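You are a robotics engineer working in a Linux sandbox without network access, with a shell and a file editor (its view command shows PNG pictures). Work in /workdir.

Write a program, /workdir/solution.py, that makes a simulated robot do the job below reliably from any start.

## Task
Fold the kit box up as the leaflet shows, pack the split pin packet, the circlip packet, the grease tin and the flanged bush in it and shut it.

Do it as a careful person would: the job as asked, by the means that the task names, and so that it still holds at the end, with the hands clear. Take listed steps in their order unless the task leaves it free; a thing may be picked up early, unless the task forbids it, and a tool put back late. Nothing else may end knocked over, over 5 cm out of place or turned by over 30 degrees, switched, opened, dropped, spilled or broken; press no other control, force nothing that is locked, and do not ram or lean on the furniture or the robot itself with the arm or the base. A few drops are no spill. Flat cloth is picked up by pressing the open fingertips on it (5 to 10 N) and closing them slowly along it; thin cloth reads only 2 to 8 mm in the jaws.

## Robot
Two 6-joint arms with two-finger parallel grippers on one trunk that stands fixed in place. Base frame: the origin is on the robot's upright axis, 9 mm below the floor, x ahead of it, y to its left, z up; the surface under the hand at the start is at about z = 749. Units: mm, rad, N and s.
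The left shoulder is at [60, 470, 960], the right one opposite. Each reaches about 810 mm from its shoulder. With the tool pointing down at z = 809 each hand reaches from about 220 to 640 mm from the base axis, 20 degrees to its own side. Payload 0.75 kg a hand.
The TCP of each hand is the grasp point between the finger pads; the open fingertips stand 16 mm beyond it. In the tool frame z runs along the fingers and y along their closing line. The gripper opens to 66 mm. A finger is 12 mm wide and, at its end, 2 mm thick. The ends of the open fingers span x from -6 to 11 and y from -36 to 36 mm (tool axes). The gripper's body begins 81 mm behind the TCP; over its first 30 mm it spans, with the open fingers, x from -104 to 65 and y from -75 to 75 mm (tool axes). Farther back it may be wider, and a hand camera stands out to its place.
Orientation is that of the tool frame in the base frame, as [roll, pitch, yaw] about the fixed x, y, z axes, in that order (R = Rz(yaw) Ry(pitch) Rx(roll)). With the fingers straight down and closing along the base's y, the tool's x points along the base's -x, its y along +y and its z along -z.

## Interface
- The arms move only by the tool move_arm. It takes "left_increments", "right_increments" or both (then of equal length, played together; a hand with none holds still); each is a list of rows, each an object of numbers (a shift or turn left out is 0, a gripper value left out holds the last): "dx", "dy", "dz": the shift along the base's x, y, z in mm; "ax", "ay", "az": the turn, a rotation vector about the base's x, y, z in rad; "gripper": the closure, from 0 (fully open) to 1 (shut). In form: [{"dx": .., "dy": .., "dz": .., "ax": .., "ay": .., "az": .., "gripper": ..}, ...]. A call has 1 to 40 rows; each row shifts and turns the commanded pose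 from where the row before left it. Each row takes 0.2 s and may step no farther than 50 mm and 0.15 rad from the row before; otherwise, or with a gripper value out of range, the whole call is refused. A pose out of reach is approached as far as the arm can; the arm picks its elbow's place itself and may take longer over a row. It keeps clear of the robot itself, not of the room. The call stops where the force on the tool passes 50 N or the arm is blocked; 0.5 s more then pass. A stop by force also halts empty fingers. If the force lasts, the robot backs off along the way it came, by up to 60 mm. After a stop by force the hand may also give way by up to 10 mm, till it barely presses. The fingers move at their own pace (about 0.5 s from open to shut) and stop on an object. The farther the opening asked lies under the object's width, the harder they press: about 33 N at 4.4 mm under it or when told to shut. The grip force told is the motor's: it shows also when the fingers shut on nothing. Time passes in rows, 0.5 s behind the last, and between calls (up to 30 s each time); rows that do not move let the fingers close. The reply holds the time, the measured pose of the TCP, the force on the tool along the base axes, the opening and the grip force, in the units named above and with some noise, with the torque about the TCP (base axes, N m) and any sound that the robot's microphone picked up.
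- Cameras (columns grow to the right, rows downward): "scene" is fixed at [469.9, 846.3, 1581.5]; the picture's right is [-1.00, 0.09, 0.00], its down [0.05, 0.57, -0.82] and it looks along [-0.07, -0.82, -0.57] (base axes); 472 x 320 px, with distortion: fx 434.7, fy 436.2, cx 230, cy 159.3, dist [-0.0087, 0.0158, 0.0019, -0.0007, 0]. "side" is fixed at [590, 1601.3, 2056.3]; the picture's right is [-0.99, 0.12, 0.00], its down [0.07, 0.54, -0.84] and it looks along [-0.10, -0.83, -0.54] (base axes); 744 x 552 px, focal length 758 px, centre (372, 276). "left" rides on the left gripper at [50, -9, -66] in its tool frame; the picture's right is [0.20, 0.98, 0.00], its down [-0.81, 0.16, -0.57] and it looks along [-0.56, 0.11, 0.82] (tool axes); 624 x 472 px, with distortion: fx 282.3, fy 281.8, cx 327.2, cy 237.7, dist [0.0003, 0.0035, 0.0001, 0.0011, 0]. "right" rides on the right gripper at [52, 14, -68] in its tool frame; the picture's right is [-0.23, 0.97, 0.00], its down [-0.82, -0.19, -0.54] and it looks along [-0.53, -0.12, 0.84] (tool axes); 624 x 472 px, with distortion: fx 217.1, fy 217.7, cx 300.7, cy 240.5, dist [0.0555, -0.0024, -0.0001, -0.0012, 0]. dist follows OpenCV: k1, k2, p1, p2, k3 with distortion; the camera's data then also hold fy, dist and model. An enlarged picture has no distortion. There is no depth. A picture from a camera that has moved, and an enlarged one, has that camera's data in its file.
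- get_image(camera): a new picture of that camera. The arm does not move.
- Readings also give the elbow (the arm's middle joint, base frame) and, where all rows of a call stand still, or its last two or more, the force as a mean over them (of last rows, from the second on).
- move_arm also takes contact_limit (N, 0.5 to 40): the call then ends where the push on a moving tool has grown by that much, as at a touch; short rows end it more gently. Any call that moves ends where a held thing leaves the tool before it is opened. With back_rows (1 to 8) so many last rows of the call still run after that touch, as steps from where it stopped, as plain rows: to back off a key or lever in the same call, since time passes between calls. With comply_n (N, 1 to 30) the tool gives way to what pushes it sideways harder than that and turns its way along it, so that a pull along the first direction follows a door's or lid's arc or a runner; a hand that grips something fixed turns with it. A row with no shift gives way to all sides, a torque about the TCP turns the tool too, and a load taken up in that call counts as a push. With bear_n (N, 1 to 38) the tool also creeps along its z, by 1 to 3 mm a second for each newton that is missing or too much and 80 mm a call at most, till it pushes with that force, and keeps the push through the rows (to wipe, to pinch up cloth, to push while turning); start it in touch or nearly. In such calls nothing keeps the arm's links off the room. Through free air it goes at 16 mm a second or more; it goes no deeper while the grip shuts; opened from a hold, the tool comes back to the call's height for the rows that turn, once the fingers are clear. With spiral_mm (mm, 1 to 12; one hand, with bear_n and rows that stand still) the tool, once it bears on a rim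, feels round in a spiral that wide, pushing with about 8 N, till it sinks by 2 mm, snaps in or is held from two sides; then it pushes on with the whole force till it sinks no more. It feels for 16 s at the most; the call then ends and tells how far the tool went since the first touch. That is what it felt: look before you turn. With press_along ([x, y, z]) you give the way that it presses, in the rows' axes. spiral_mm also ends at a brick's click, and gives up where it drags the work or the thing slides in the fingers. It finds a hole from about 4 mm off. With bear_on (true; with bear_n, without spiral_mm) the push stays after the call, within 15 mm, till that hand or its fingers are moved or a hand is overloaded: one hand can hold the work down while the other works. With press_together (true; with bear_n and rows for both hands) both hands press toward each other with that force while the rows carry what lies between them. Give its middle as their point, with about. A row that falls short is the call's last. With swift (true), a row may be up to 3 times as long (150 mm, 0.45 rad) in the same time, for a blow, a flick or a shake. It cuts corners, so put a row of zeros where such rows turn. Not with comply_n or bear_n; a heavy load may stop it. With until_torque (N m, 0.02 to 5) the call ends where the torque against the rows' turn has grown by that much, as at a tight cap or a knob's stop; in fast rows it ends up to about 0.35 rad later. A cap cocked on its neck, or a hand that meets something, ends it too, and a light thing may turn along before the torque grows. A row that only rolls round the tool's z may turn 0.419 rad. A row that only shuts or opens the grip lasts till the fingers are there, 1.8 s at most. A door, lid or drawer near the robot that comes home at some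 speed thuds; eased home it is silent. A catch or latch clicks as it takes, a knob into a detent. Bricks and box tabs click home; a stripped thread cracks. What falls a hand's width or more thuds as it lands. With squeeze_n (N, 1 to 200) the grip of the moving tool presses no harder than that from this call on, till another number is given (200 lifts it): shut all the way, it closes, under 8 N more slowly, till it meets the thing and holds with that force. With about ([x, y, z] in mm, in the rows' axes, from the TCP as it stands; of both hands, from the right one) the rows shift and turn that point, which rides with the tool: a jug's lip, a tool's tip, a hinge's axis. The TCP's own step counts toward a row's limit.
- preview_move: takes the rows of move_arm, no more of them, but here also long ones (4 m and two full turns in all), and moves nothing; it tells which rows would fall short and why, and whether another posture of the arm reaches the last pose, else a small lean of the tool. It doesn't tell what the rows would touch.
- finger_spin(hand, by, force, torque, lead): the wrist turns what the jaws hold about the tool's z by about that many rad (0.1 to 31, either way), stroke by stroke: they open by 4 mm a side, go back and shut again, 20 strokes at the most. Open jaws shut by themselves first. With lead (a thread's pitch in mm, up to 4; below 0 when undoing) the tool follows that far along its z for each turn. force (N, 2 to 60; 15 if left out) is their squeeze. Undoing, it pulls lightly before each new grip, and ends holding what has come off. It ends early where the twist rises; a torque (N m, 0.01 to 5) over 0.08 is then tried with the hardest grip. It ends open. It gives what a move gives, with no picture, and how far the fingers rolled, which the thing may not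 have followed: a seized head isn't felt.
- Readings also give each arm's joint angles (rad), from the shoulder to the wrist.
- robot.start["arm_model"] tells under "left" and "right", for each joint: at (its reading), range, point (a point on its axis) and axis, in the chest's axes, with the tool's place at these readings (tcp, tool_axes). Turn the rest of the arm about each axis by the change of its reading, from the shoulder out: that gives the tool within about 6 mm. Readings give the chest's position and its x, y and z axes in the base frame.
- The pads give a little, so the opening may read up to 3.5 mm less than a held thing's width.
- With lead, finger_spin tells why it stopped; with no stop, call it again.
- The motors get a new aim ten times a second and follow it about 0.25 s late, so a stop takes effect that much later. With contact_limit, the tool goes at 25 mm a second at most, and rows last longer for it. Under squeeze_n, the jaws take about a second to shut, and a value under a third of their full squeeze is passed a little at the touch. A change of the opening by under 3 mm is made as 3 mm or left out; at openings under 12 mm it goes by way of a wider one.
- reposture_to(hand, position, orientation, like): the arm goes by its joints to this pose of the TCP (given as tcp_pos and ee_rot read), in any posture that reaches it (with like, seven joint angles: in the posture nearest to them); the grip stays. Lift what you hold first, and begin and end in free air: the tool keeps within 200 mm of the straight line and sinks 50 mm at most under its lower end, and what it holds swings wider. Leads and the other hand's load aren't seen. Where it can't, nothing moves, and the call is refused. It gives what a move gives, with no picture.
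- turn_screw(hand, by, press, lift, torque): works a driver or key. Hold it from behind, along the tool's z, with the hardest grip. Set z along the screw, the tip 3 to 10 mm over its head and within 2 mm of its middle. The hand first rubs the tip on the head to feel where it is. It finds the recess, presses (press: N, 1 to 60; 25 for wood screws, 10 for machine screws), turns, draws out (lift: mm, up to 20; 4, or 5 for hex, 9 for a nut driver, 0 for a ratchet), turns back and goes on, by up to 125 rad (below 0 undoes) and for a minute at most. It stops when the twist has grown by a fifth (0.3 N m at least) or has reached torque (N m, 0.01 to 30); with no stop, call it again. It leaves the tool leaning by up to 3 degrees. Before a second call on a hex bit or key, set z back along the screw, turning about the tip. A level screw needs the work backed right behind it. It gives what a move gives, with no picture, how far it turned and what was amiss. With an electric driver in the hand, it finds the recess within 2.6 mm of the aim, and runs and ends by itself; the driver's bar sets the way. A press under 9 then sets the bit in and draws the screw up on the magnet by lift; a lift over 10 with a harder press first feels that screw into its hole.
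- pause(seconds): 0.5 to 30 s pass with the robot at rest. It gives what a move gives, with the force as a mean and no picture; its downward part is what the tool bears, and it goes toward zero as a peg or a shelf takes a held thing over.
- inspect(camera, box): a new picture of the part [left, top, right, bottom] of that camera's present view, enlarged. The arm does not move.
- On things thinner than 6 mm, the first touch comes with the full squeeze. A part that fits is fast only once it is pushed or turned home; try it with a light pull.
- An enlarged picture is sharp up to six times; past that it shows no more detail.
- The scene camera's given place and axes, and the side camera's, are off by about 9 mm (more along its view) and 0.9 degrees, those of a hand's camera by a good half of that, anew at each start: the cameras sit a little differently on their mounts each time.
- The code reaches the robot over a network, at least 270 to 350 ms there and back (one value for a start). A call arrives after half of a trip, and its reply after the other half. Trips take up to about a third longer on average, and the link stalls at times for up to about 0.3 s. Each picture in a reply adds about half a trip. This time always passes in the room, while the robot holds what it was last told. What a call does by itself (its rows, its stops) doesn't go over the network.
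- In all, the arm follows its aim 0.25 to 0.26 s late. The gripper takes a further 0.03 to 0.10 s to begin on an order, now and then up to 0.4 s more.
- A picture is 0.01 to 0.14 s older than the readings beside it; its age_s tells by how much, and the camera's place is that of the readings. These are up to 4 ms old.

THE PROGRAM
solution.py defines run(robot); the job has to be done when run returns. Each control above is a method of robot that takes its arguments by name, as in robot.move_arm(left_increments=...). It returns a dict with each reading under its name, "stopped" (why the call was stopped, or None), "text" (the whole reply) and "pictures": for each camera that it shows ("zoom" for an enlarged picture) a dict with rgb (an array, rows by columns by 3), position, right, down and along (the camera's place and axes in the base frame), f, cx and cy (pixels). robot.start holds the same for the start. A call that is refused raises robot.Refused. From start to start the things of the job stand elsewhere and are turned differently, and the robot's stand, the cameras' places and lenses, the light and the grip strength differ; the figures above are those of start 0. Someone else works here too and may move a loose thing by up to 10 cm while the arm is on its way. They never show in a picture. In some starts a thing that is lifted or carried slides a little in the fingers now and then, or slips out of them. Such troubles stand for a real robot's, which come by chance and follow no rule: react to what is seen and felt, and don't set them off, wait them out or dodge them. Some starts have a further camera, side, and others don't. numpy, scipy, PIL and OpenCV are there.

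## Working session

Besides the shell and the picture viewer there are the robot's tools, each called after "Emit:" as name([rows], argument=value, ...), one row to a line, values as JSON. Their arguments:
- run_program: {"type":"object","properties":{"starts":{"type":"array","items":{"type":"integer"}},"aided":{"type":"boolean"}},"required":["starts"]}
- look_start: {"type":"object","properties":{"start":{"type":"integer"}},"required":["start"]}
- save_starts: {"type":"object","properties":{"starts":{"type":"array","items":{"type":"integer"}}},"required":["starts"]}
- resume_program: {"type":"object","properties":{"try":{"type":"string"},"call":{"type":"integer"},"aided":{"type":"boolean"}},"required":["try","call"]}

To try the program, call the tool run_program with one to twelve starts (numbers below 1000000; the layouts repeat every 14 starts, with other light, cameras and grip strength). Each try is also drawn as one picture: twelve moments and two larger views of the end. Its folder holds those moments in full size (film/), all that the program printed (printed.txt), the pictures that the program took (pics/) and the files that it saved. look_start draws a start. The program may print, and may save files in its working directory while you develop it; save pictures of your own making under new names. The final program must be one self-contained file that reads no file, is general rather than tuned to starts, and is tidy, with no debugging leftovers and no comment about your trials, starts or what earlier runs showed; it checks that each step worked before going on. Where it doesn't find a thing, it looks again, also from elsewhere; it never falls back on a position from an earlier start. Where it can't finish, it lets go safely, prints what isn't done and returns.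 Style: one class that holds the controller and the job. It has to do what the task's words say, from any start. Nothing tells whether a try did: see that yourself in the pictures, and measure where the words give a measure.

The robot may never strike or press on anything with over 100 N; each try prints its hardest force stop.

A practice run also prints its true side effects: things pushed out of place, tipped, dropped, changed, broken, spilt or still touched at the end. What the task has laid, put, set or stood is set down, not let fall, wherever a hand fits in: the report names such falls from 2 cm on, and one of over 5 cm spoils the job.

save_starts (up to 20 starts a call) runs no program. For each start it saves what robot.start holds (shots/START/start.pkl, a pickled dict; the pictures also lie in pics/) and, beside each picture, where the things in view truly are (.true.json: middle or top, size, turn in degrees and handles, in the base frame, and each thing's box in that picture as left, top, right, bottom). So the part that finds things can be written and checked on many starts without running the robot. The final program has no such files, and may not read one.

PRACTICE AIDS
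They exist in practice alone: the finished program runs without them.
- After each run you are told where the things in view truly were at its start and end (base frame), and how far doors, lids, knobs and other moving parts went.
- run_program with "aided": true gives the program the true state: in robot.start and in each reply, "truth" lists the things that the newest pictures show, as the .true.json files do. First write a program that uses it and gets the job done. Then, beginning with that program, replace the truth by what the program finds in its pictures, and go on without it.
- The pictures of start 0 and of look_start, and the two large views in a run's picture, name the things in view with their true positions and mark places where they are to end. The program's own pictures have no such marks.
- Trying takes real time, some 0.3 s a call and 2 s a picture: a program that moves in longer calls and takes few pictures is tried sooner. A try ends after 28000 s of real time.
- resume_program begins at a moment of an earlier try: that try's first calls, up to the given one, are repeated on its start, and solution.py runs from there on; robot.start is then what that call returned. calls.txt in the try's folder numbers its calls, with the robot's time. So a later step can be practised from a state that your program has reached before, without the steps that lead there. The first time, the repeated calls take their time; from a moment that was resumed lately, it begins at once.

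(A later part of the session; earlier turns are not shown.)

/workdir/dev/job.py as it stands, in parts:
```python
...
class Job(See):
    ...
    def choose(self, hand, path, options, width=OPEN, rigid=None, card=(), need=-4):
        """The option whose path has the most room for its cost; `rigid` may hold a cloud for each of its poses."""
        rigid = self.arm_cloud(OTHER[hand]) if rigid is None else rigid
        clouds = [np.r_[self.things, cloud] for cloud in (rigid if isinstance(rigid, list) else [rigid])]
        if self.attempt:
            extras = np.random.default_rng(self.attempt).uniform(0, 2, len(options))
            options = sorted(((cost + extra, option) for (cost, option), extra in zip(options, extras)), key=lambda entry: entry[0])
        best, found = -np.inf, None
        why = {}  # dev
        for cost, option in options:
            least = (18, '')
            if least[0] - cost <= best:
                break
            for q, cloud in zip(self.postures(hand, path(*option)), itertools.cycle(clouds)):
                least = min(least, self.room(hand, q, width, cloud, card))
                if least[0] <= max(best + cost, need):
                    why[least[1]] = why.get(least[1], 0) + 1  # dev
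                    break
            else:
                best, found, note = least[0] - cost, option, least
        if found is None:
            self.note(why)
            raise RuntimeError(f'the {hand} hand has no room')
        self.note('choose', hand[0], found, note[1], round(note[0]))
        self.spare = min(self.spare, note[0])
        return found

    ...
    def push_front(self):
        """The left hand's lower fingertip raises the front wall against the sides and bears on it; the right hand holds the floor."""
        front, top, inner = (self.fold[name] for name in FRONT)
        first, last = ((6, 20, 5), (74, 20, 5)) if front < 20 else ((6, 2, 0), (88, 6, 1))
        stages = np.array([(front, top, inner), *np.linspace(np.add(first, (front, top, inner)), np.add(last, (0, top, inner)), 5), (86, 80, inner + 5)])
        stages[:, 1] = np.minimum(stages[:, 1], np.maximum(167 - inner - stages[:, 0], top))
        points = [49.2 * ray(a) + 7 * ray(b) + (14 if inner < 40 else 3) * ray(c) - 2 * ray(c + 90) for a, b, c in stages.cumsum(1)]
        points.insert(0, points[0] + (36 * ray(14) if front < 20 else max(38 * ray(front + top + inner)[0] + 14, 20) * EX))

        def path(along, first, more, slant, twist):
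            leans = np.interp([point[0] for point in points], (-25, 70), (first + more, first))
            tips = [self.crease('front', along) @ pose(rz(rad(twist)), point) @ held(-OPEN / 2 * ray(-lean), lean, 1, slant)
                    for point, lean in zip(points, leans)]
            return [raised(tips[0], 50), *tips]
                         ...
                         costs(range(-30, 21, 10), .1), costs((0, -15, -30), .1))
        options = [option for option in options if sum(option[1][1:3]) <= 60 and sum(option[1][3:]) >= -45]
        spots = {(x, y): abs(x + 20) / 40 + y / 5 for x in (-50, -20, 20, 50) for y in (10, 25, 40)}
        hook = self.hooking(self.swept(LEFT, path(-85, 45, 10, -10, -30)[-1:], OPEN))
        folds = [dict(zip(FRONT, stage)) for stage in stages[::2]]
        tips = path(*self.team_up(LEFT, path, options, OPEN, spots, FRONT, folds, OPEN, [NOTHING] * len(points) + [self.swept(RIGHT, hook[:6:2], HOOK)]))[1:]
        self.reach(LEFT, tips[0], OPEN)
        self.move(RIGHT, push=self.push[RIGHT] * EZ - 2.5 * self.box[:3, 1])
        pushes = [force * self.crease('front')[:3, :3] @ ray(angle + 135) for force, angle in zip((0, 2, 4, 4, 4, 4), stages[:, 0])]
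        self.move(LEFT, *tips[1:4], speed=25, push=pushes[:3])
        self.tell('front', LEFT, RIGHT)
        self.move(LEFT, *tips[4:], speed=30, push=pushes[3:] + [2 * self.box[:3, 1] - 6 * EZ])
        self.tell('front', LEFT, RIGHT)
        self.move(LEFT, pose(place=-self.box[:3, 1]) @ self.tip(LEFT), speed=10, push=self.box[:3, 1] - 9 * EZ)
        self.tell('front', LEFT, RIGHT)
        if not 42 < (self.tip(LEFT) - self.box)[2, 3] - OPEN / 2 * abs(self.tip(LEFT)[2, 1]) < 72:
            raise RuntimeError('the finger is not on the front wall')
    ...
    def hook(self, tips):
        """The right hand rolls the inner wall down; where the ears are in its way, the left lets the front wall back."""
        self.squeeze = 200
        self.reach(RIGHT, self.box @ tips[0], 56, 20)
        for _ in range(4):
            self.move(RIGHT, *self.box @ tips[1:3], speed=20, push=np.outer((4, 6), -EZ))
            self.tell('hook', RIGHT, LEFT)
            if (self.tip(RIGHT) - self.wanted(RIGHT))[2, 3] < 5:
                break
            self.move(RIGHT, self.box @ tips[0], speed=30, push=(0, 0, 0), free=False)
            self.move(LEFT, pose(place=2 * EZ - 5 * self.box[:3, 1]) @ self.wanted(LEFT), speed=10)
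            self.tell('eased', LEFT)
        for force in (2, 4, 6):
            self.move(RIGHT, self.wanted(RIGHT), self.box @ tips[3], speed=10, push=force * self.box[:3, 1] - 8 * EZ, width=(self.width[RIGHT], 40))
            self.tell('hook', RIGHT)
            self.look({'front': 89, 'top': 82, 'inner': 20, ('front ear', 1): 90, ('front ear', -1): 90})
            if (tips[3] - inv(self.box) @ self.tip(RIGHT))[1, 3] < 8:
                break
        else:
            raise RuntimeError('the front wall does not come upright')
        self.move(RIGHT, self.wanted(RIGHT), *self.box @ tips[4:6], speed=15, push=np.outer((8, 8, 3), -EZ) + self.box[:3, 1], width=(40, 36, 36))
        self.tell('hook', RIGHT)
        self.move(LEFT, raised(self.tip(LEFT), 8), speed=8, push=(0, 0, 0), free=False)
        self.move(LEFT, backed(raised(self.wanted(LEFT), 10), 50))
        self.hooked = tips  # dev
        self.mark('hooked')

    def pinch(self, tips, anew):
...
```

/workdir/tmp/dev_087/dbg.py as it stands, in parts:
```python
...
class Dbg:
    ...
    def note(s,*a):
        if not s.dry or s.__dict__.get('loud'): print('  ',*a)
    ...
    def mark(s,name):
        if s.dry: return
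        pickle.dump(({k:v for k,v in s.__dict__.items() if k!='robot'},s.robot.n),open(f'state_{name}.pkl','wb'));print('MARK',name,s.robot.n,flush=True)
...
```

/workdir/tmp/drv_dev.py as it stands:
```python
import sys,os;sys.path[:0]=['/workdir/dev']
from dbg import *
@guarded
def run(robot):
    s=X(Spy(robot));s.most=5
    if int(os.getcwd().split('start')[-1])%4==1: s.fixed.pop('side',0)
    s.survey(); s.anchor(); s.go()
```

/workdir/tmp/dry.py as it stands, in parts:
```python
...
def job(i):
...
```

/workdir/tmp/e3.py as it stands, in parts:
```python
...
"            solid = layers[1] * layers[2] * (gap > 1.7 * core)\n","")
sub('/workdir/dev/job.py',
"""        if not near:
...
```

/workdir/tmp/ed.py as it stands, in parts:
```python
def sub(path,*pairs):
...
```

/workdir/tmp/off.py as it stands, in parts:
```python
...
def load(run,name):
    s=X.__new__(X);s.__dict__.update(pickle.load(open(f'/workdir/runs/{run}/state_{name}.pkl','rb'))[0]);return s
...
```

```bash
cd /workdir; cat > tmp/lg.py <<'E'
import pickle,sys,numpy as np
np.set_printoptions(suppress=True,linewidth=200,precision=2)
f=open(f'/workdir/runs/{sys.argv[1]}/lag.pkl','rb')
while True:
    try: d=pickle.load(f)
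    except EOFError: break
    if int(sys.argv[2])<=d['n']<=int(sys.argv[3]) and d['h'][0]==sys.argv[4]: print(d['n'],d['q'],(d['e']*1e3).round(),d['d'].round(),d['t'].round(1),d['p'].round())
E
python tmp/lg.py 093_start203 370 380 l; grep 'choose l' runs/093_start203/full.txt | head -3; python tmp/lg.py 087_start203 328 337 l; python tmp/lg.py 087_start167 310 325 l
```

```text
372 [-1.26  0.71  1.24  0.44  0.57 -2.68] [ -2. -15.   6.   8.   4. -15.] [-1.  1. -1.  1. -1. -1.] [ 0.3 -0.9 -0.4  0.1 -0.  -0. ] [0. 0. 0.]
373 [-1.26  0.81  1.29  0.56  0.43 -2.81] [ -1. -18.  -3.   9.  -0. -13.] [-1.  1.  1.  1. -1. -1.] [ 0.2 -0.7 -0.6  0.1 -0.2 -0. ] [0. 0. 0.]
374 [-1.25  0.81  1.29  0.56  0.44 -2.81] [ -2. -18.  11.  14.  -3. -18.] [ 1.  1. -1. -1.  1.  1.] [ 0.5 -0.   1.1 -0.   0.7  0. ] [0. 0. 0.]
375 [-1.25  0.81  1.28  0.54  0.44 -2.79] [  0. -16.   5.  -3.   5.   3.] [ 1.  1. -1. -1. -1.  1.] [ 0.5  0.1  1.  -0.   0.6  0. ] [0. 0. 0.]
376 [-1.25  0.81  1.28  0.54  0.44 -2.8 ] [ 2. -6. -7. -2.  3. -2.] [-1.  0.  1.  1. -1. -1.] [-0.5 -0.3 -1.   0.  -0.6 -0. ] [0. 0. 0.]
378 [-1.17  0.88  1.12  0.41  0.5  -2.6 ] [ -5. -22.  11.   3.  -5.  -0.] [ 1.  1. -1. -1.  1.  1.] [-0.3  0.3  1.6 -0.2  1.   0. ] [ 4. -1. -1.]
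379 [-1.14  0.99  0.91  0.3   0.59 -2.46] [ -4. -40.  10.   8.   7.   2.] [ 1.  1. -1. -1. -1.  1.] [ 0.7 -6.8 -0.5  0.2  1.6  0. ] [ 2. -1. -6.]
380 [-1.14  0.99  0.92  0.29  0.59 -2.46] [ -8. -16. -21.  -6. -15.  -4.] [ 1. -1.  1.  1.  1.  1.] [-0.7 -6.2 -4.8  0.2 -2.  -0. ] [ 1. -0. -9.]
   choose l (-85, 35, 0, -20, 0) limits 11
   choose l ((-70, -63.5, 54), 45, 10, 90) wrist 12
332 [-1.12  0.79  1.34 -0.8   0.56 -1.07] [  2. -18.  11.  -4.   2.  10.] [-1.  1. -1. -1. -1. -1.] [-0.7 -0.2  0.9  0.1  0.7  0. ] [0. 0. 0.]
333 [-1.12  0.87  1.33 -0.9   0.51 -0.97] [  1. -19.  10.   5.   2.  -6.] [-1.  1. -1. -1. -1.  1.] [-0.5 -0.2  0.7  0.1  0.6  0. ] [0. 0. 0.]
335 [-1.06  0.94  1.11 -0.78  0.62 -1.07] [-33.  23.  11.  -9.   7.  -2.] [ 1. -1. -1.  1.  1. -1.] [-2.   2.6  1.7  0.1  0.7  0. ] [ 3. -1.  1.]
336 [-0.98  1.05  0.85 -0.75  0.71 -1.07] [ -3. -51.  19. -19.  22. -39.] [ 1.  1. -1. -1.  1.  1.] [-1.  -9.8 -1.3 -0.7  3.2  0. ] [ 2. -1. -6.]
337 [-0.97  1.05  0.87 -0.74  0.71 -1.07] [ -3. -12. -14. -15.  -3.  -1.] [ 1. -1.  1. -1.  1. -1.] [ 0.2 -3.7 -2.7 -0.6 -0.9 -0. ] [ 1. -0. -9.]
323 [-1.18  0.8   1.29 -0.37  0.52 -1.42] [  1. -17.  10.   2.   2.   2.] [-1.  1. -1. -1. -1. -1.] [-0.2 -0.3  0.7  0.   0.6  0. ] [0. 0. 0.]
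324 [-1.18  0.88  1.29 -0.45  0.45 -1.33] [  1. -18.  12.  -8.   2.   8.] [-1.  1. -1. -1. -1.  1.] [-0.6 -0.2  0.9 -0.   0.6  0. ] [0. 0. 0.]
325 [-1.18  0.88  1.29 -0.44  0.45 -1.35] [ -2. -17.   8.  -2.  -1.  -4.] [ 1.  1. -1.  1.  0. -1.] [-0.5  0.4  1.3  0.   0.8  0. ] [0. 0. 0.]
```

```bash
cd /workdir; cat > tmp/e1.py <<'E'
from ed import sub
sub('/workdir/dev/job.py',
("        first, last = ((6, 20, 5)","        stages[:, 1] ="),
'''        first, last, forces = ((6, 20, 5), (74, 20, 5), (0, 2, 4, 4, 4, 4)) if front < 20 else ((6, 2, 0), (88, 6, 1), (0, 1, 1, 2, 2, 3))
        stages = np.array([(front, top, inner), *np.linspace(np.add(first, (front, top, inner)), np.add(last, (0, top, inner)), 5),
                           (86, 80, inner + 5)])
''',"zip((0, 2, 4, 4, 4, 4), stages[:, 0])","zip(forces, stages[:, 0])",
"        self.hooked = tips  # dev\n        self.mark('hooked')\n","",
"best, found, note = least[0] - cost, option, least","best, found, tightest = least[0] - cost, option, least",
"found, note[1], round(note[0]))","found, tightest[1], round(tightest[0]))","min(self.spare, note[0])","min(self.spare, tightest[0])")
E
cd tmp; python e1.py; cp drv_dev.py ../solution.py; timeout 570 python dry.py 7 11 | cut -c1-600
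```

```text
7 (355,-266,-106): rs13 ls9 ->(374,-236,-105)[1] rbe7 lbe5 rfe13 ->(362,-296,-140)[1] lfe8 ->(362,-308,-150)[3] cfw3 ->(374,-236,-115)[9] lfw0 ->(302,-236,-120)[3] rw10 lw10 rbw8 pp18r pp18r pp6r pp4r ->(338,-236,-130)[1] sl10 122s
11 (343,-208,-101): rs11 ->(350,-236,-115)[1] ls7 rbe6 lbe7 ->(350,-200,-95)[2] rfe5 ->(338,-272,-165)[1] lfe8 ->(350,-296,-160)[5] cfw4 ->(350,-236,-150)[14] lfw-2 rw18 lw12 ->(314,-188,-145)[1] rbw10 pp18r pp16r pp5r pp5r sl9 160s
```

Emit:
run_program(starts=[212,213,214,215,216,217,218,219,220,221,222,223], aided=true)

```text
start 212: the program ran to its end; ended at 1735 s after 795 calls; force stops 2, the hardest at 57 N; side effects: none; picture: runs/094_start212/film.png
truly, at the start (base frame, mm): kit box middle [290.0, -85.0, 749.0], turned -145.0 degrees; split pin packet middle [536.0, 150.0, 761.0], turned 52.0 degrees; kit box inside top [291.0, -86.0, 751.0], turned -145.0 degrees; circlip packet middle [494.0, 91.0, 761.0], turned -48.0 degrees; grease tin middle [477.0, 223.0, 760.0], turned 92.0 degrees; flanged bush middle [405.0, 114.0, 760.0], turned 146.0 degrees; kit box back wall middle [345.0, -164.0, 749.0], turned to -0.0 degrees (shut 90.0, open 0.0); kit box left side middle [393.0, -12.0, 749.0], turned to 0.0 degrees (shut 90.0, open 0.0); kit box left back ear middle [448.0, -91.0, 749.0], turned to 0.0 degrees (shut 90.0, open 0.0); kit box front wall middle [234.0, -6.0, 749.0], turned to -0.0 degrees (shut 90.0, open 0.0); service kit tray middle [470.0, 144.0, 754.0], turned -133.0 degrees; kit box left front ear middle [337.0, 67.0, 749.0], turned to -0.0 degrees (shut 90.0, open 0.0); kit box wall top middle [218.0, 17.0, 749.0], turned to -0.0 degrees (shut 90.0, open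 0.0); kit box lid middle [397.0, -238.0, 749.0], turned to -0.0 degrees (shut 90.0, open 0.0); kit box right side middle [186.0, -157.0, 749.0], turned to 0.0 degrees (shut 90.0, open 0.0); kit box inner wall middle [202.0, 39.0, 749.0], turned to -0.0 degrees (shut 90.0, open 0.0)
truly, at the end (base frame, mm): kit box middle [320.0, -116.0, 749.0], turned -149.0 degrees; split pin packet middle [271.0, -138.0, 760.0], turned -53.0 degrees; kit box inside top [321.0, -117.0, 751.0], turned -149.0 degrees; circlip packet middle [370.0, -95.0, 760.0], turned -53.0 degrees; grease tin middle [335.0, -142.0, 760.0], turned 3.0 degrees; flanged bush middle [311.0, -99.0, 760.0], turned -138.0 degrees; kit box right back ear middle [292.0, -213.0, 774.0], turned to 89.4 degrees (shut 90.0, open 0.0); kit box back wall middle [358.0, -178.0, 774.0], turned to 87.5 degrees (shut 90.0, open 0.0); kit box leaflet middle [568.0, -570.0, 880.0], turned -136.0 degrees; kit box right lid wing middle [241.0, -169.0, 779.0], turned to 95.7 degrees (shut 90.0, open 0.0); kit box lid middle [324.0, -122.0, 798.0], turned to 92.9 degrees (shut 90.0, open 0.0); kit box right side middle [233.0, -169.0, 774.0], turned to 89.3 degrees (shut 90.0, open 0.0); kit box left back ear middle [419.0, -136.0, 774.0], turned to 89.4 degrees (shut 90.0, open 0.0); kit box left lid wing middle [403.0, -70.0, 779.0], turned to 98.5 degrees (shut 90.0, open 0.0); kit box wall top middle [285.0, -57.0, 799.0], turned to 86.5 degrees (shut 90.0, open 0.0); kit box lid flap middle [289.0, -64.0, 777.0], turned to 86.7 degrees (shut 90.0, open 0.0)
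truly, parts that move: kit box back wall turns from 90 (shut) to 0 (open) degrees: -0 at the start, -0.5 to 89.9 on the way, 87.5 at the end; kit box left side turns from 90 (shut) to 0 (open) degrees: 0 at the start, 0 to 147.4 on the way, 89.3 at the end; kit box left back ear turns from 90 (shut) to 0 (open) degrees: 0 at the start, -27.1 to 138.1 on the way, 89.4 at the end; kit box front wall turns from 90 (shut) to 0 (open) degrees: -0 at the start, -1.1 to 91.7 on the way, 89.4 at the end; kit box left front ear turns from 90 (shut) to 0 (open) degrees: -0 at the start, -26.7 to 134.3 on the way, 89.6 at the end; kit box wall top turns from 90 (shut) to 0 (open) degrees: -0 at the start, -0 to 95 on the way, 86.5 at the end; kit box lid turns from 90 (shut) to 0 (open) degrees: -0 at the start, -0.5 to 92.9 on the way, 92.9 at the end; kit box right side turns from 90 (shut) to 0 (open) degrees: 0 at the start, 0 to 151 on the way, 89.3 at the end
fold the right side: a move was stopped in row 3 (right hand): the force on the tool passed its limit at 57 N
fold the right side: a move was stopped in row 3 (right hand): the force on the tool passed its limit at 54 N
DONE {'Rbe': 89, 'back': 88, 'Rw': 96, 'lid': 93, 'Rs': 89, 'Lbe': 89, 'Lw': 98, 'top': 86, 'Rfe': 90, 'flap': 87}

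start 213: the program ran to its end; ended at 1772 s after 800 calls; force stops 0; side effects: none; picture: runs/094_start213/film.png
truly, at the start (base frame, mm): kit box middle [308.0, -150.0, 736.0], turned -95.0 degrees; split pin packet middle [407.0, 177.0, 747.0], turned 70.0 degrees; kit box inside top [309.0, -150.0, 737.0], turned -95.0 degrees; circlip packet middle [417.0, 73.0, 747.0], turned -16.0 degrees; grease tin middle [333.0, 55.0, 747.0], turned -41.0 degrees; flanged bush middle [296.0, 137.0, 747.0], turned 53.0 degrees; service kit tray middle [354.0, 123.0, 741.0], turned -80.0 degrees; kit box back wall middle [404.0, -158.0, 736.0], turned to -0.0 degrees (shut 90.0, open 0.0); kit box left side middle [318.0, -24.0, 736.0], turned to 0.0 degrees (shut 90.0, open 0.0); kit box front wall middle [212.0, -142.0, 736.0], turned to -0.0 degrees (shut 90.0, open 0.0); kit box left back ear middle [413.0, -32.0, 736.0], turned to 0.0 degrees (shut 90.0, open 0.0); kit box wall top middle [184.0, -140.0, 736.0], turned to -0.0 degrees (shut 90.0, open 0.0); kit box right side middle [297.0, -276.0, 736.0], turned to 0.0 degrees (shut 90.0, open 0.0); kit box left front ear middle [221.0, -16.0, 736.0], turned to -0.0 degrees (shut 90.0, open 0.0); kit box right back ear middle [393.0, -283.0, 736.0], turned to 0.0 degrees (shut 90.0, open 0.0); kit box inner wall middle [157.0, -137.0, 736.0], turned to -0.0 degrees (shut 90.0, open 0.0)
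truly, at the end (base frame, mm): kit box middle [333.0, -113.0, 736.0], turned -155.0 degrees; split pin packet middle [282.0, -129.0, 746.0], turned 115.0 degrees; kit box inside top [334.0, -114.0, 737.0], turned -155.0 degrees; circlip packet middle [383.0, -92.0, 746.0], turned 120.0 degrees; grease tin middle [344.0, -140.0, 746.0], turned -164.0 degrees; flanged bush middle [325.0, -94.0, 746.0], turned -23.0 degrees; kit box right back ear middle [294.0, -206.0, 761.0], turned to 89.4 degrees (shut 90.0, open 0.0); kit box back wall middle [364.0, -179.0, 760.0], turned to 87.5 degrees (shut 90.0, open 0.0); service kit tray middle [354.0, 123.0, 741.0], turned -80.0 degrees; kit box lid middle [336.0, -119.0, 785.0], turned to 92.7 degrees (shut 90.0, open 0.0); kit box right lid wing middle [249.0, -156.0, 766.0], turned to 98.8 degrees (shut 90.0, open 0.0); kit box left back ear middle [429.0, -144.0, 761.0], turned to 89.4 degrees (shut 90.0, open 0.0); kit box right side middle [241.0, -155.0, 760.0], turned to 89.3 degrees (shut 90.0, open 0.0); kit box left lid wing middle [420.0, -77.0, 766.0], turned to 99.7 degrees (shut 90.0, open 0.0); kit box wall top middle [305.0, -50.0, 785.0], turned to 91.0 degrees (shut 90.0, open 0.0); kit box left side middle [426.0, -70.0, 760.0], turned to 89.3 degrees (shut 90.0, open 0.0)
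truly, parts that move: kit box back wall turns from 90 (shut) to 0 (open) degrees: -0 at the start, -0.4 to 90.5 on the way, 87.5 at the end; kit box left side turns from 90 (shut) to 0 (open) degrees: 0 at the start, 0 to 145.9 on the way, 89.3 at the end; kit box front wall turns from 90 (shut) to 0 (open) degrees: -0 at the start, -1.6 to 90.8 on the way, 89.4 at the end; kit box left back ear turns from 90 (shut) to 0 (open) degrees: 0 at the start, -22 to 137.9 on the way, 89.4 at the end; kit box wall top turns from 90 (shut) to 0 (open) degrees: -0 at the start, -0 to 96.8 on the way, 91 at the end; kit box right side turns from 90 (shut) to 0 (open) degrees: 0 at the start, 0 to 145.2 on the way, 89.3 at the end; kit box left front ear turns from 90 (shut) to 0 (open) degrees: -0 at the start, -21.7 to 132.1 on the way, 89.6 at the end; kit box right back ear turns from 90 (shut) to 0 (open) degrees: 0 at the start, -19.6 to 137.3 on the way, 89.4 at the end
crease the front wall: the edge did not come up
pack part 2 of 4: the part is not in the fingers
DONE {'Rbe': 89, 'back': 88, 'lid': 93, 'Rw': 99, 'Lbe': 89, 'Rs': 89, 'Lw': 100, 'top': 91, 'Ls': 89}

start 214: the program ran to its end; ended at 551 s after 253 calls; force stops 0; side effects: kit box inner is still touched; picture: runs/094_start214/film.png
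truly, at the start (base frame, mm): kit box middle [301.0, -158.0, 740.0], turned -121.0 degrees; split pin packet middle [557.0, 77.0, 751.0], turned 38.0 degrees; kit box inside top [303.0, -159.0, 741.0], turned -121.0 degrees; circlip packet middle [501.0, 16.0, 751.0], turned -132.0 degrees; grease tin middle [454.0, 165.0, 751.0], turned 116.0 degrees; flanged bush middle [426.0, 80.0, 752.0], turned -53.0 degrees; service kit tray middle [481.0, 81.0, 745.0], turned -135.0 degrees; kit box back wall middle [383.0, -209.0, 740.0], turned to -0.0 degrees (shut 90.0, open 0.0); kit box left side middle [367.0, -51.0, 740.0], turned to 0.0 degrees (shut 90.0, open 0.0); kit box front wall middle [219.0, -108.0, 740.0], turned to -0.0 degrees (shut 90.0, open 0.0); kit box left back ear middle [449.0, -101.0, 740.0], turned to 0.0 degrees (shut 90.0, open 0.0); kit box wall top middle [195.0, -93.0, 740.0], turned to -0.0 degrees (shut 90.0, open 0.0); kit box left front ear middle [284.0, 0.0, 740.0], turned to -0.0 degrees (shut 90.0, open 0.0); kit box right side middle [235.0, -266.0, 740.0], turned to 0.0 degrees (shut 90.0, open 0.0); kit box inner wall middle [172.0, -79.0, 740.0], turned to -0.0 degrees (shut 90.0, open 0.0); kit box right back ear middle [317.0, -316.0, 740.0], turned to 0.0 degrees (shut 90.0, open 0.0)
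truly, at the end (base frame, mm): kit box middle [427.0, 213.0, 925.0], turned -141.0 degrees; split pin packet middle [556.0, 77.0, 751.0], turned 38.0 degrees; kit box inside top [428.0, 211.0, 925.0], turned -141.0 degrees; circlip packet middle [501.0, 16.0, 751.0], turned -132.0 degrees; grease tin middle [454.0, 165.0, 751.0], turned 116.0 degrees; flanged bush middle [426.0, 80.0, 752.0], turned -53.0 degrees; kit box left front ear middle [373.0, 272.0, 1046.0], turned to -3.5 degrees (shut 90.0, open 0.0); kit box inner wall middle [300.0, 291.0, 951.0], turned to -2.0 degrees (shut 90.0, open 0.0); kit box wall top middle [322.0, 276.0, 947.0], turned to -2.0 degrees (shut 90.0, open 0.0); kit box front wall middle [345.0, 261.0, 942.0], turned to -1.5 degrees (shut 90.0, open 0.0); kit box left side middle [455.0, 223.0, 1027.0], turned to 85.6 degrees (shut 90.0, open 0.0); kit box right front ear middle [322.0, 198.0, 879.0], turned to 79.9 degrees (shut 90.0, open 0.0); kit box left back ear middle [506.0, 178.0, 990.0], turned to 79.8 degrees (shut 90.0, open 0.0); kit box right side middle [378.0, 162.0, 837.0], turned to 69.6 degrees (shut 90.0, open 0.0); kit box back wall middle [509.0, 166.0, 907.0], turned to -0.2 degrees (shut 90.0, open 0.0); kit box right back ear middle [446.0, 126.0, 850.0], turned to 79.3 degrees (shut 90.0, open 0.0)
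truly, parts that move: kit box back wall turns from 90 (shut) to 0 (open) degrees: -0 at the start, -0.4 to 0.7 on the way, -0.2 at the end; kit box left side turns from 90 (shut) to 0 (open) degrees: 0 at the start, 0 to 143.6 on the way, 85.6 at the end; kit box front wall turns from 90 (shut) to 0 (open) degrees: -0 at the start, -1.6 to 0.3 on the way, -1.5 at the end; kit box left back ear turns from 90 (shut) to 0 (open) degrees: 0 at the start, -16.8 to 137.8 on the way, 79.8 at the end; kit box wall top turns from 90 (shut) to 0 (open) degrees: -0 at the start, -2.5 to 0.2 on the way, -2 at the end; kit box left front ear turns from 90 (shut) to 0 (open) degrees: -0 at the start, -16.5 to 0.1 on the way, -3.5 at the end; kit box right side turns from 90 (shut) to 0 (open) degrees: 0 at the start, 0 to 147.4 on the way, 69.6 at the end; kit box inner wall turns from 90 (shut) to 0 (open) degrees: -0 at the start, -2.6 to 0.2 on the way, -2 at the end
fold the left front ear: the right hand has no hold
fold the left front ear: the box is not to be made out
FAILED fold the left side

start 215: the program ran to its end; ended at 1613 s after 705 calls; force stops 0; side effects: none; picture: runs/094_start215/film.png
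truly, at the start (base frame, mm): kit box middle [402.0, -78.0, 745.0], turned -121.0 degrees; split pin packet middle [548.0, 155.0, 755.0], turned -171.0 degrees; kit box inside top [403.0, -78.0, 746.0], turned -121.0 degrees; circlip packet middle [515.0, 91.0, 755.0], turned -79.0 degrees; grease tin middle [466.0, 187.0, 755.0], turned -158.0 degrees; flanged bush middle [432.0, 129.0, 756.0], turned -48.0 degrees; kit box right side middle [336.0, -185.0, 745.0], turned to 0.0 degrees (shut 90.0, open 0.0); kit box back wall middle [484.0, -128.0, 745.0], turned to -0.0 degrees (shut 90.0, open 0.0); kit box right back ear middle [418.0, -235.0, 745.0], turned to 0.0 degrees (shut 90.0, open 0.0); kit box front wall middle [319.0, -28.0, 745.0], turned to -0.0 degrees (shut 90.0, open 0.0); kit box right front ear middle [253.0, -135.0, 745.0], turned to -0.0 degrees (shut 90.0, open 0.0); kit box wall top middle [295.0, -13.0, 745.0], turned to -0.0 degrees (shut 90.0, open 0.0); kit box lid middle [562.0, -175.0, 745.0], turned to 0.0 degrees (shut 90.0, open 0.0); kit box left side middle [467.0, 30.0, 745.0], turned to 0.0 degrees (shut 90.0, open 0.0); kit box right lid wing middle [504.0, -275.0, 745.0], turned to 0.0 degrees (shut 90.0, open 0.0); kit box inner wall middle [272.0, 1.0, 745.0], turned to -0.0 degrees (shut 90.0, open 0.0)
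truly, at the end (base frame, mm): kit box middle [340.0, -115.0, 745.0], turned -153.0 degrees; split pin packet middle [292.0, -134.0, 755.0], turned 123.0 degrees; kit box inside top [341.0, -116.0, 746.0], turned -153.0 degrees; circlip packet middle [393.0, -96.0, 755.0], turned -69.0 degrees; grease tin middle [352.0, -139.0, 755.0], turned 52.0 degrees; flanged bush middle [330.0, -96.0, 756.0], turned 11.0 degrees; service kit tray middle [493.0, 156.0, 750.0], turned -121.0 degrees; kit box leaflet middle [683.0, -496.0, 876.0], turned -123.0 degrees; kit box left front ear middle [374.0, -21.0, 770.0], turned to 89.6 degrees (shut 90.0, open 0.0); kit box right back ear middle [304.0, -209.0, 769.0], turned to 89.4 degrees (shut 90.0, open 0.0); kit box wall top middle [309.0, -53.0, 794.0], turned to 90.8 degrees (shut 90.0, open 0.0)
truly, parts that move: kit box right side turns from 90 (shut) to 0 (open) degrees: 0 at the start, 0 to 145.7 on the way, 89.3 at the end; kit box back wall turns from 90 (shut) to 0 (open) degrees: -0 at the start, -0.9 to 90.5 on the way, 87.4 at the end; kit box right back ear turns from 90 (shut) to 0 (open) degrees: 0 at the start, -21 to 137.7 on the way, 89.4 at the end; kit box front wall turns from 90 (shut) to 0 (open) degrees: -0 at the start, -0.8 to 91.3 on the way, 89.4 at the end; kit box right front ear turns from 90 (shut) to 0 (open) degrees: -0 at the start, -20.7 to 138 on the way, 89.6 at the end; kit box wall top turns from 90 (shut) to 0 (open) degrees: -0 at the start, -0.1 to 96.4 on the way, 90.8 at the end; kit box lid turns from 90 (shut) to 0 (open) degrees: 0 at the start, -0.1 to 92.3 on the way, 92.3 at the end; kit box left side turns from 90 (shut) to 0 (open) degrees: 0 at the start, 0 to 144.5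 on the way, 89.3 at the end
DONE {'Lfe': 90, 'Rbe': 89, 'top': 91}

start 216: the program ran to its end; ended at 527 s after 267 calls; force stops 0; side effects: none; picture: runs/094_start216/film.png
truly, at the start (base frame, mm): kit box middle [302.0, -199.0, 747.0], turned -142.0 degrees; split pin packet middle [549.0, 12.0, 758.0], turned 42.0 degrees; kit box inside top [303.0, -200.0, 748.0], turned -142.0 degrees; circlip packet middle [476.0, -65.0, 758.0], turned 83.0 degrees; grease tin middle [420.0, 16.0, 758.0], turned 122.0 degrees; flanged bush middle [469.0, 54.0, 758.0], turned 75.0 degrees; kit box left front ear middle [342.0, -44.0, 747.0], turned to -0.0 degrees (shut 90.0, open 0.0); service kit tray middle [469.0, 11.0, 752.0], turned -135.0 degrees; kit box back wall middle [361.0, -275.0, 747.0], turned to -0.0 degrees (shut 90.0, open 0.0); kit box left back ear middle [461.0, -197.0, 747.0], turned to 0.0 degrees (shut 90.0, open 0.0); kit box left side middle [402.0, -121.0, 747.0], turned to 0.0 degrees (shut 90.0, open 0.0); kit box inner wall middle [210.0, -79.0, 747.0], turned to -0.0 degrees (shut 90.0, open 0.0); kit box lid middle [417.0, -347.0, 747.0], turned to 0.0 degrees (shut 90.0, open 0.0); kit box wall top middle [226.0, -100.0, 747.0], turned to -0.0 degrees (shut 90.0, open 0.0); kit box front wall middle [243.0, -122.0, 747.0], turned to -0.0 degrees (shut 90.0, open 0.0); kit box right back ear middle [261.0, -351.0, 747.0], turned to 0.0 degrees (shut 90.0, open 0.0)
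truly, at the end (base frame, mm): kit box middle [369.0, -269.0, 747.0], turned -117.0 degrees; split pin packet middle [549.0, 12.0, 758.0], turned 42.0 degrees; kit box inside top [370.0, -270.0, 749.0], turned -117.0 degrees; circlip packet middle [476.0, -65.0, 758.0], turned 83.0 degrees; grease tin middle [420.0, 16.0, 758.0], turned 122.0 degrees; flanged bush middle [469.0, 54.0, 758.0], turned 75.0 degrees; kit box right side middle [312.0, -382.0, 747.0], turned to 0.1 degrees (shut 90.0, open 0.0); kit box right back ear middle [398.0, -424.0, 747.0], turned to 0.0 degrees (shut 90.0, open 0.0); kit box right front ear middle [225.0, -338.0, 747.0], turned to 0.0 degrees (shut 90.0, open 0.0); kit box back wall middle [455.0, -312.0, 747.0], turned to -0.0 degrees (shut 90.0, open 0.0); kit box front wall middle [283.0, -226.0, 747.0], turned to 0.2 degrees (shut 90.0, open 0.0); kit box right lid wing middle [496.0, -440.0, 765.0], turned to 91.4 degrees (shut 90.0, open 0.0); kit box wall top middle [258.0, -213.0, 747.0], turned to 0.0 degrees (shut 90.0, open 0.0); kit box inner wall middle [233.0, -201.0, 747.0], turned to 0.0 degrees (shut 90.0, open 0.0); kit box lid middle [536.0, -353.0, 747.0], turned to 0.0 degrees (shut 90.0, open 0.0); kit box left side middle [425.0, -156.0, 747.0], turned to 0.0 degrees (shut 90.0, open 0.0)
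truly, parts that move: kit box left front ear turns from 90 (shut) to 0 (open) degrees: -0 at the start, -0 to -0 on the way, 0 at the end; kit box back wall turns from 90 (shut) to 0 (open) degrees: -0 at the start, -0 to 0.1 on the way, -0 at the end; kit box left back ear turns from 90 (shut) to 0 (open) degrees: 0 at the start, 0 to 0 on the way, 0 at the end; kit box left side turns from 90 (shut) to 0 (open) degrees: 0 at the start, 0 to 0 on the way, 0 at the end; kit box inner wall turns from 90 (shut) to 0 (open) degrees: -0 at the start, -0 to -0 on the way, 0 at the end; kit box lid turns from 90 (shut) to 0 (open) degrees: 0 at the start, -0.2 to 0 on the way, 0 at the end; kit box wall top turns from 90 (shut) to 0 (open) degrees: -0 at the start, -0 to -0 on the way, 0 at the end; kit box front wall turns from 90 (shut) to 0 (open) degrees: -0 at the start, -0 to 0.2 on the way, 0.2 at the end
ERROR SystemError('enough') [('run', 7), ('go', 129), ('work', 1226), ('begin', 127)]

start 217: the program ran to its end; ended at 1557 s after 652 calls; force stops 0; side effects: none; picture: runs/094_start217/film.png
truly, at the start (base frame, mm): kit box middle [355.0, -266.0, 735.0], turned -106.0 degrees; split pin packet middle [442.0, 47.0, 747.0], turned -49.0 degrees; kit box inside top [356.0, -266.0, 736.0], turned -106.0 degrees; circlip packet middle [422.0, -54.0, 746.0], turned -52.0 degrees; grease tin middle [349.0, 63.0, 746.0], turned 75.0 degrees; flanged bush middle [318.0, -21.0, 747.0], turned -143.0 degrees; kit box right back ear middle [413.0, -413.0, 735.0], turned to 0.0 degrees (shut 90.0, open 0.0); kit box right side middle [320.0, -387.0, 735.0], turned to 0.0 degrees (shut 90.0, open 0.0); service kit tray middle [393.0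, 4.0, 740.0], turned -103.0 degrees; kit box back wall middle [447.0, -292.0, 735.0], turned to -0.0 degrees (shut 90.0, open 0.0); kit box right lid wing middle [506.0, -429.0, 735.0], turned to 0.0 degrees (shut 90.0, open 0.0); kit box right front ear middle [227.0, -360.0, 735.0], turned to -0.0 degrees (shut 90.0, open 0.0); kit box lid middle [535.0, -317.0, 735.0], turned to 0.0 degrees (shut 90.0, open 0.0); kit box front wall middle [262.0, -239.0, 735.0], turned to -0.0 degrees (shut 90.0, open 0.0); kit box left front ear middle [295.0, -118.0, 735.0], turned to -0.0 degrees (shut 90.0, open 0.0); kit box wall top middle [235.0, -232.0, 735.0], turned to -0.0 degrees (shut 90.0, open 0.0)
truly, at the end (base frame, mm): kit box middle [316.0, -211.0, 735.0], turned -128.0 degrees; split pin packet middle [294.0, -264.0, 746.0], turned 142.0 degrees; kit box inside top [317.0, -212.0, 736.0], turned -128.0 degrees; circlip packet middle [349.0, -172.0, 745.0], turned -32.0 degrees; grease tin middle [299.0, -198.0, 745.0], turned 154.0 degrees; flanged bush middle [338.0, -228.0, 746.0], turned 11.0 degrees; kit box right back ear middle [323.0, -312.0, 760.0], turned to 89.4 degrees (shut 90.0, open 0.0); kit box right lid wing middle [260.0, -287.0, 767.0], turned to 99.6 degrees (shut 90.0, open 0.0); kit box lid middle [321.0, -215.0, 785.0], turned to 91.9 degrees (shut 90.0, open 0.0); kit box back wall middle [373.0, -256.0, 760.0], turned to 87.4 degrees (shut 90.0, open 0.0); kit box right side middle [253.0, -291.0, 760.0], turned to 89.3 degrees (shut 90.0, open 0.0); kit box left back ear middle [415.0, -195.0, 760.0], turned to 89.4 degrees (shut 90.0, open 0.0); kit box wall top middle [262.0, -168.0, 784.0], turned to 90.1 degrees (shut 90.0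, open 0.0); kit box right front ear middle [217.0, -225.0, 760.0], turned to 89.6 degrees (shut 90.0, open 0.0); kit box lid flap middle [268.0, -173.0, 765.0], turned to 87.7 degrees (shut 90.0, open 0.0); kit box inner wall middle [265.0, -171.0, 760.0], turned to 89.1 degrees (shut 90.0, open 0.0)
truly, parts that move: kit box right back ear turns from 90 (shut) to 0 (open) degrees: 0 at the start, -19.2 to 137.9 on the way, 89.4 at the end; kit box right side turns from 90 (shut) to 0 (open) degrees: 0 at the start, 0 to 145 on the way, 89.3 at the end; kit box back wall turns from 90 (shut) to 0 (open) degrees: -0 at the start, -0.7 to 90.5 on the way, 87.4 at the end; kit box right lid wing turns from 90 (shut) to 0 (open) degrees: 0 at the start, 0 to 172 on the way, 99.6 at the end; kit box right front ear turns from 90 (shut) to 0 (open) degrees: -0 at the start, -19 to 138.3 on the way, 89.6 at the end; kit box lid turns from 90 (shut) to 0 (open) degrees: 0 at the start, -1.3 to 91.9 on the way, 91.9 at the end; kit box front wall turns from 90 (shut) to 0 (open) degrees: -0 at the start, -0.2 to 91.9 on the way, 89.4 at the end; kit box left front ear turns from 90 (shut) to 0 (open) degrees: -0 at the start, -16.7 to 136.8 on the way, 89.6 at the end
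DONE {'Rbe': 89, 'Rw': 100, 'lid': 92, 'back': 87, 'Rs': 89, 'Lbe': 89, 'top': 90, 'Rfe': 90, 'flap': 88, 'inner': 89}

start 218: the program ran to its end; ended at 1639 s after 726 calls; force stops 0; side effects: none; picture: runs/094_start218/film.png
truly, at the start (base frame, mm): kit box middle [341.0, -181.0, 751.0], turned -128.0 degrees; split pin packet middle [534.0, 71.0, 762.0], turned -177.0 degrees; kit box inside top [343.0, -182.0, 752.0], turned -128.0 degrees; circlip packet middle [486.0, -7.0, 761.0], turned -80.0 degrees; grease tin middle [404.0, 54.0, 762.0], turned 139.0 degrees; flanged bush middle [476.0, 135.0, 761.0], turned -98.0 degrees; kit box left front ear middle [343.0, -22.0, 751.0], turned to -0.0 degrees (shut 90.0, open 0.0); service kit tray middle [479.0, 78.0, 756.0], turned -125.0 degrees; kit box back wall middle [417.0, -241.0, 751.0], turned to -0.0 degrees (shut 90.0, open 0.0); kit box left side middle [420.0, -82.0, 751.0], turned to 0.0 degrees (shut 90.0, open 0.0); kit box front wall middle [266.0, -121.0, 751.0], turned to -0.0 degrees (shut 90.0, open 0.0); kit box right side middle [263.0, -280.0, 751.0], turned to 0.0 degrees (shut 90.0, open 0.0); kit box left back ear middle [495.0, -142.0, 751.0], turned to 0.0 degrees (shut 90.0, open 0.0); kit box right back ear middle [338.0, -339.0, 751.0], turned to 0.0 degrees (shut 90.0, open 0.0); kit box wall top middle [244.0, -104.0, 751.0], turned to -0.0 degrees (shut 90.0, open 0.0); kit box inner wall middle [223.0, -87.0, 751.0], turned to -0.0 degrees (shut 90.0, open 0.0)
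truly, at the end (base frame, mm): kit box middle [326.0, -130.0, 751.0], turned -155.0 degrees; split pin packet middle [281.0, -165.0, 761.0], turned 121.0 degrees; kit box inside top [327.0, -132.0, 752.0], turned -155.0 degrees; circlip packet middle [381.0, -121.0, 761.0], turned -59.0 degrees; grease tin middle [337.0, -161.0, 761.0], turned 64.0 degrees; flanged bush middle [318.0, -114.0, 760.0], turned -80.0 degrees; kit box right back ear middle [288.0, -224.0, 775.0], turned to 89.4 degrees (shut 90.0, open 0.0); kit box back wall middle [357.0, -196.0, 775.0], turned to 87.5 degrees (shut 90.0, open 0.0); kit box lid middle [329.0, -137.0, 799.0], turned to 92.8 degrees (shut 90.0, open 0.0); kit box right lid wing middle [242.0, -175.0, 781.0], turned to 95.8 degrees (shut 90.0, open 0.0); kit box left back ear middle [422.0, -160.0, 775.0], turned to 89.4 degrees (shut 90.0, open 0.0); kit box right side middle [234.0, -174.0, 775.0], turned to 89.3 degrees (shut 90.0, open 0.0); kit box leaflet middle [617.0, -547.0, 882.0], turned -135.0 degrees; kit box left lid wing middle [412.0, -94.0, 781.0], turned to 99.4 degrees (shut 90.0, open 0.0); kit box wall top middle [296.0, -68.0, 800.0], turned to 87.3 degrees (shut 90.0, open 0.0); kit box left side middle [418.0, -86.0, 775.0], turned to 89.3 degrees (shut 90.0, open 0.0)
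truly, parts that move: kit box left front ear turns from 90 (shut) to 0 (open) degrees: -0 at the start, -18.6 to 137.7 on the way, 89.6 at the end; kit box back wall turns from 90 (shut) to 0 (open) degrees: -0 at the start, -0.7 to 90.5 on the way, 87.5 at the end; kit box left side turns from 90 (shut) to 0 (open) degrees: 0 at the start, 0 to 144.5 on the way, 89.3 at the end; kit box front wall turns from 90 (shut) to 0 (open) degrees: -0 at the start, -2.1 to 90.8 on the way, 89.4 at the end; kit box right side turns from 90 (shut) to 0 (open) degrees: 0 at the start, 0 to 148.3 on the way, 89.3 at the end; kit box left back ear turns from 90 (shut) to 0 (open) degrees: 0 at the start, -18.9 to 137.8 on the way, 89.4 at the end; kit box right back ear turns from 90 (shut) to 0 (open) degrees: 0 at the start, -28.3 to 137.8 on the way, 89.4 at the end; kit box wall top turns from 90 (shut) to 0 (open) degrees: -0 at the start, -0.2 to 97.3 on the way, 87.3 at the end
DONE {'Rbe': 89, 'back': 88, 'lid': 93, 'Rw': 96, 'Lbe': 89, 'Rs': 89, 'Lw': 99, 'top': 87, 'Ls': 89}

start 219: the program ran to its end; ended at 2040 s after 958 calls; force stops 0; side effects: none; picture: runs/094_start219/film.png
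truly, at the start (base frame, mm): kit box middle [357.0, -153.0, 744.0], turned -129.0 degrees; split pin packet middle [605.0, 50.0, 756.0], turned 35.0 degrees; kit box inside top [358.0, -154.0, 746.0], turned -129.0 degrees; circlip packet middle [527.0, -5.0, 756.0], turned -157.0 degrees; grease tin middle [524.0, 129.0, 755.0], turned -94.0 degrees; flanged bush middle [470.0, 72.0, 756.0], turned -56.0 degrees; kit box front wall middle [282.0, -92.0, 744.0], turned to -0.0 degrees (shut 90.0, open 0.0); kit box wall top middle [260.0, -75.0, 744.0], turned to -0.0 degrees (shut 90.0, open 0.0); kit box inner wall middle [239.0, -57.0, 744.0], turned to -0.0 degrees (shut 90.0, open 0.0); kit box left side middle [436.0, -55.0, 744.0], turned to 0.0 degrees (shut 90.0, open 0.0); kit box right side middle [277.0, -251.0, 744.0], turned to 0.0 degrees (shut 90.0, open 0.0); kit box back wall middle [432.0, -213.0, 744.0], turned to -0.0 degrees (shut 90.0, open 0.0); kit box left front ear middle [360.0, 7.0, 744.0], turned to -0.0 degrees (shut 90.0, open 0.0); kit box right front ear middle [202.0, -189.0, 744.0], turned to -0.0 degrees (shut 90.0, open 0.0); kit box left back ear middle [510.0, -115.0, 744.0], turned to 0.0 degrees (shut 90.0, open 0.0); kit box right back ear middle [352.0, -311.0, 744.0], turned to 0.0 degrees (shut 90.0, open 0.0)
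truly, at the end (base frame, mm): kit box middle [323.0, -124.0, 744.0], turned -139.0 degrees; split pin packet middle [290.0, -167.0, 755.0], turned -47.0 degrees; kit box inside top [324.0, -125.0, 746.0], turned -139.0 degrees; circlip packet middle [366.0, -90.0, 755.0], turned 136.0 degrees; grease tin middle [306.0, -106.0, 755.0], turned -138.0 degrees; flanged bush middle [342.0, -147.0, 755.0], turned -87.0 degrees; kit box right back ear middle [311.0, -224.0, 769.0], turned to 89.4 degrees (shut 90.0, open 0.0); kit box back wall middle [370.0, -179.0, 769.0], turned to 87.4 degrees (shut 90.0, open 0.0); kit box right lid wing middle [254.0, -188.0, 775.0], turned to 99.2 degrees (shut 90.0, open 0.0); kit box leaflet middle [511.0, -610.0, 875.0], turned -145.0 degrees; kit box right side middle [246.0, -190.0, 769.0], turned to 89.2 degrees (shut 90.0, open 0.0); kit box lid middle [328.0, -129.0, 794.0], turned to 92.3 degrees (shut 90.0, open 0.0); kit box left back ear middle [424.0, -127.0, 769.0], turned to 89.4 degrees (shut 90.0, open 0.0); kit box right front ear middle [223.0, -119.0, 769.0], turned to 89.6 degrees (shut 90.0, open 0.0); kit box wall top middle [278.0, -72.0, 793.0], turned to 88.8 degrees (shut 90.0, open 0.0); kit box lid flap middle [284.0, -78.0, 774.0], turned to 87.3 degrees (shut 90.0, open 0.0)
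truly, parts that move: kit box front wall turns from 90 (shut) to 0 (open) degrees: -0 at the start, -0.3 to 91.4 on the way, 89.4 at the end; kit box wall top turns from 90 (shut) to 0 (open) degrees: -0 at the start, -0.1 to 98.3 on the way, 88.8 at the end; kit box inner wall turns from 90 (shut) to 0 (open) degrees: -0 at the start, -0.1 to 115.4 on the way, 90.3 at the end; kit box left side turns from 90 (shut) to 0 (open) degrees: 0 at the start, 0 to 146.6 on the way, 89.2 at the end; kit box right side turns from 90 (shut) to 0 (open) degrees: 0 at the start, 0 to 144.9 on the way, 89.2 at the end; kit box back wall turns from 90 (shut) to 0 (open) degrees: -0 at the start, -1 to 90.5 on the way, 87.4 at the end; kit box left front ear turns from 90 (shut) to 0 (open) degrees: -0 at the start, -23.7 to 137.2 on the way, 89.6 at the end; kit box right front ear turns from 90 (shut) to 0 (open) degrees: -0 at the start, -19.3 to 138.1 on the way, 89.6 at the end
pack part 1 of 4: the part is not in the fingers
pack part 1 of 4: the part is not in the fingers
pack part 3 of 4: the part is not in the fingers
DONE {'Rbe': 89, 'back': 87, 'Rw': 99, 'Rs': 89, 'lid': 92, 'Lbe': 89, 'Rfe': 90, 'top': 89, 'flap': 87}

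start 220: the program ran to its end; ended at 1632 s after 721 calls; force stops 0; side effects: none; picture: runs/094_start220/film.png
truly, at the start (base frame, mm): kit box middle [372.0, -288.0, 734.0], turned -97.0 degrees; split pin packet middle [459.0, 75.0, 745.0], turned -105.0 degrees; kit box inside top [374.0, -288.0, 735.0], turned -97.0 degrees; circlip packet middle [419.0, -6.0, 746.0], turned 93.0 degrees; grease tin middle [335.0, 110.0, 745.0], turned 121.0 degrees; flanged bush middle [297.0, 26.0, 746.0], turned 98.0 degrees; kit box left side middle [388.0, -163.0, 734.0], turned to 0.0 degrees (shut 90.0, open 0.0); kit box left front ear middle [291.0, -151.0, 734.0], turned to -0.0 degrees (shut 90.0, open 0.0); kit box front wall middle [277.0, -276.0, 734.0], turned to -0.0 degrees (shut 90.0, open 0.0); kit box wall top middle [249.0, -273.0, 734.0], turned to -0.0 degrees (shut 90.0, open 0.0); kit box left back ear middle [483.0, -174.0, 734.0], turned to 0.0 degrees (shut 90.0, open 0.0); kit box back wall middle [468.0, -299.0, 734.0], turned to -0.0 degrees (shut 90.0, open 0.0); kit box inner wall middle [222.0, -270.0, 734.0], turned to -0.0 degrees (shut 90.0, open 0.0); service kit tray middle [373.0, 54.0, 739.0], turned -100.0 degrees; kit box right side middle [357.0, -413.0, 734.0], turned to 0.0 degrees (shut 90.0, open 0.0); kit box right front ear middle [261.0, -401.0, 734.0], turned to -0.0 degrees (shut 90.0, open 0.0)
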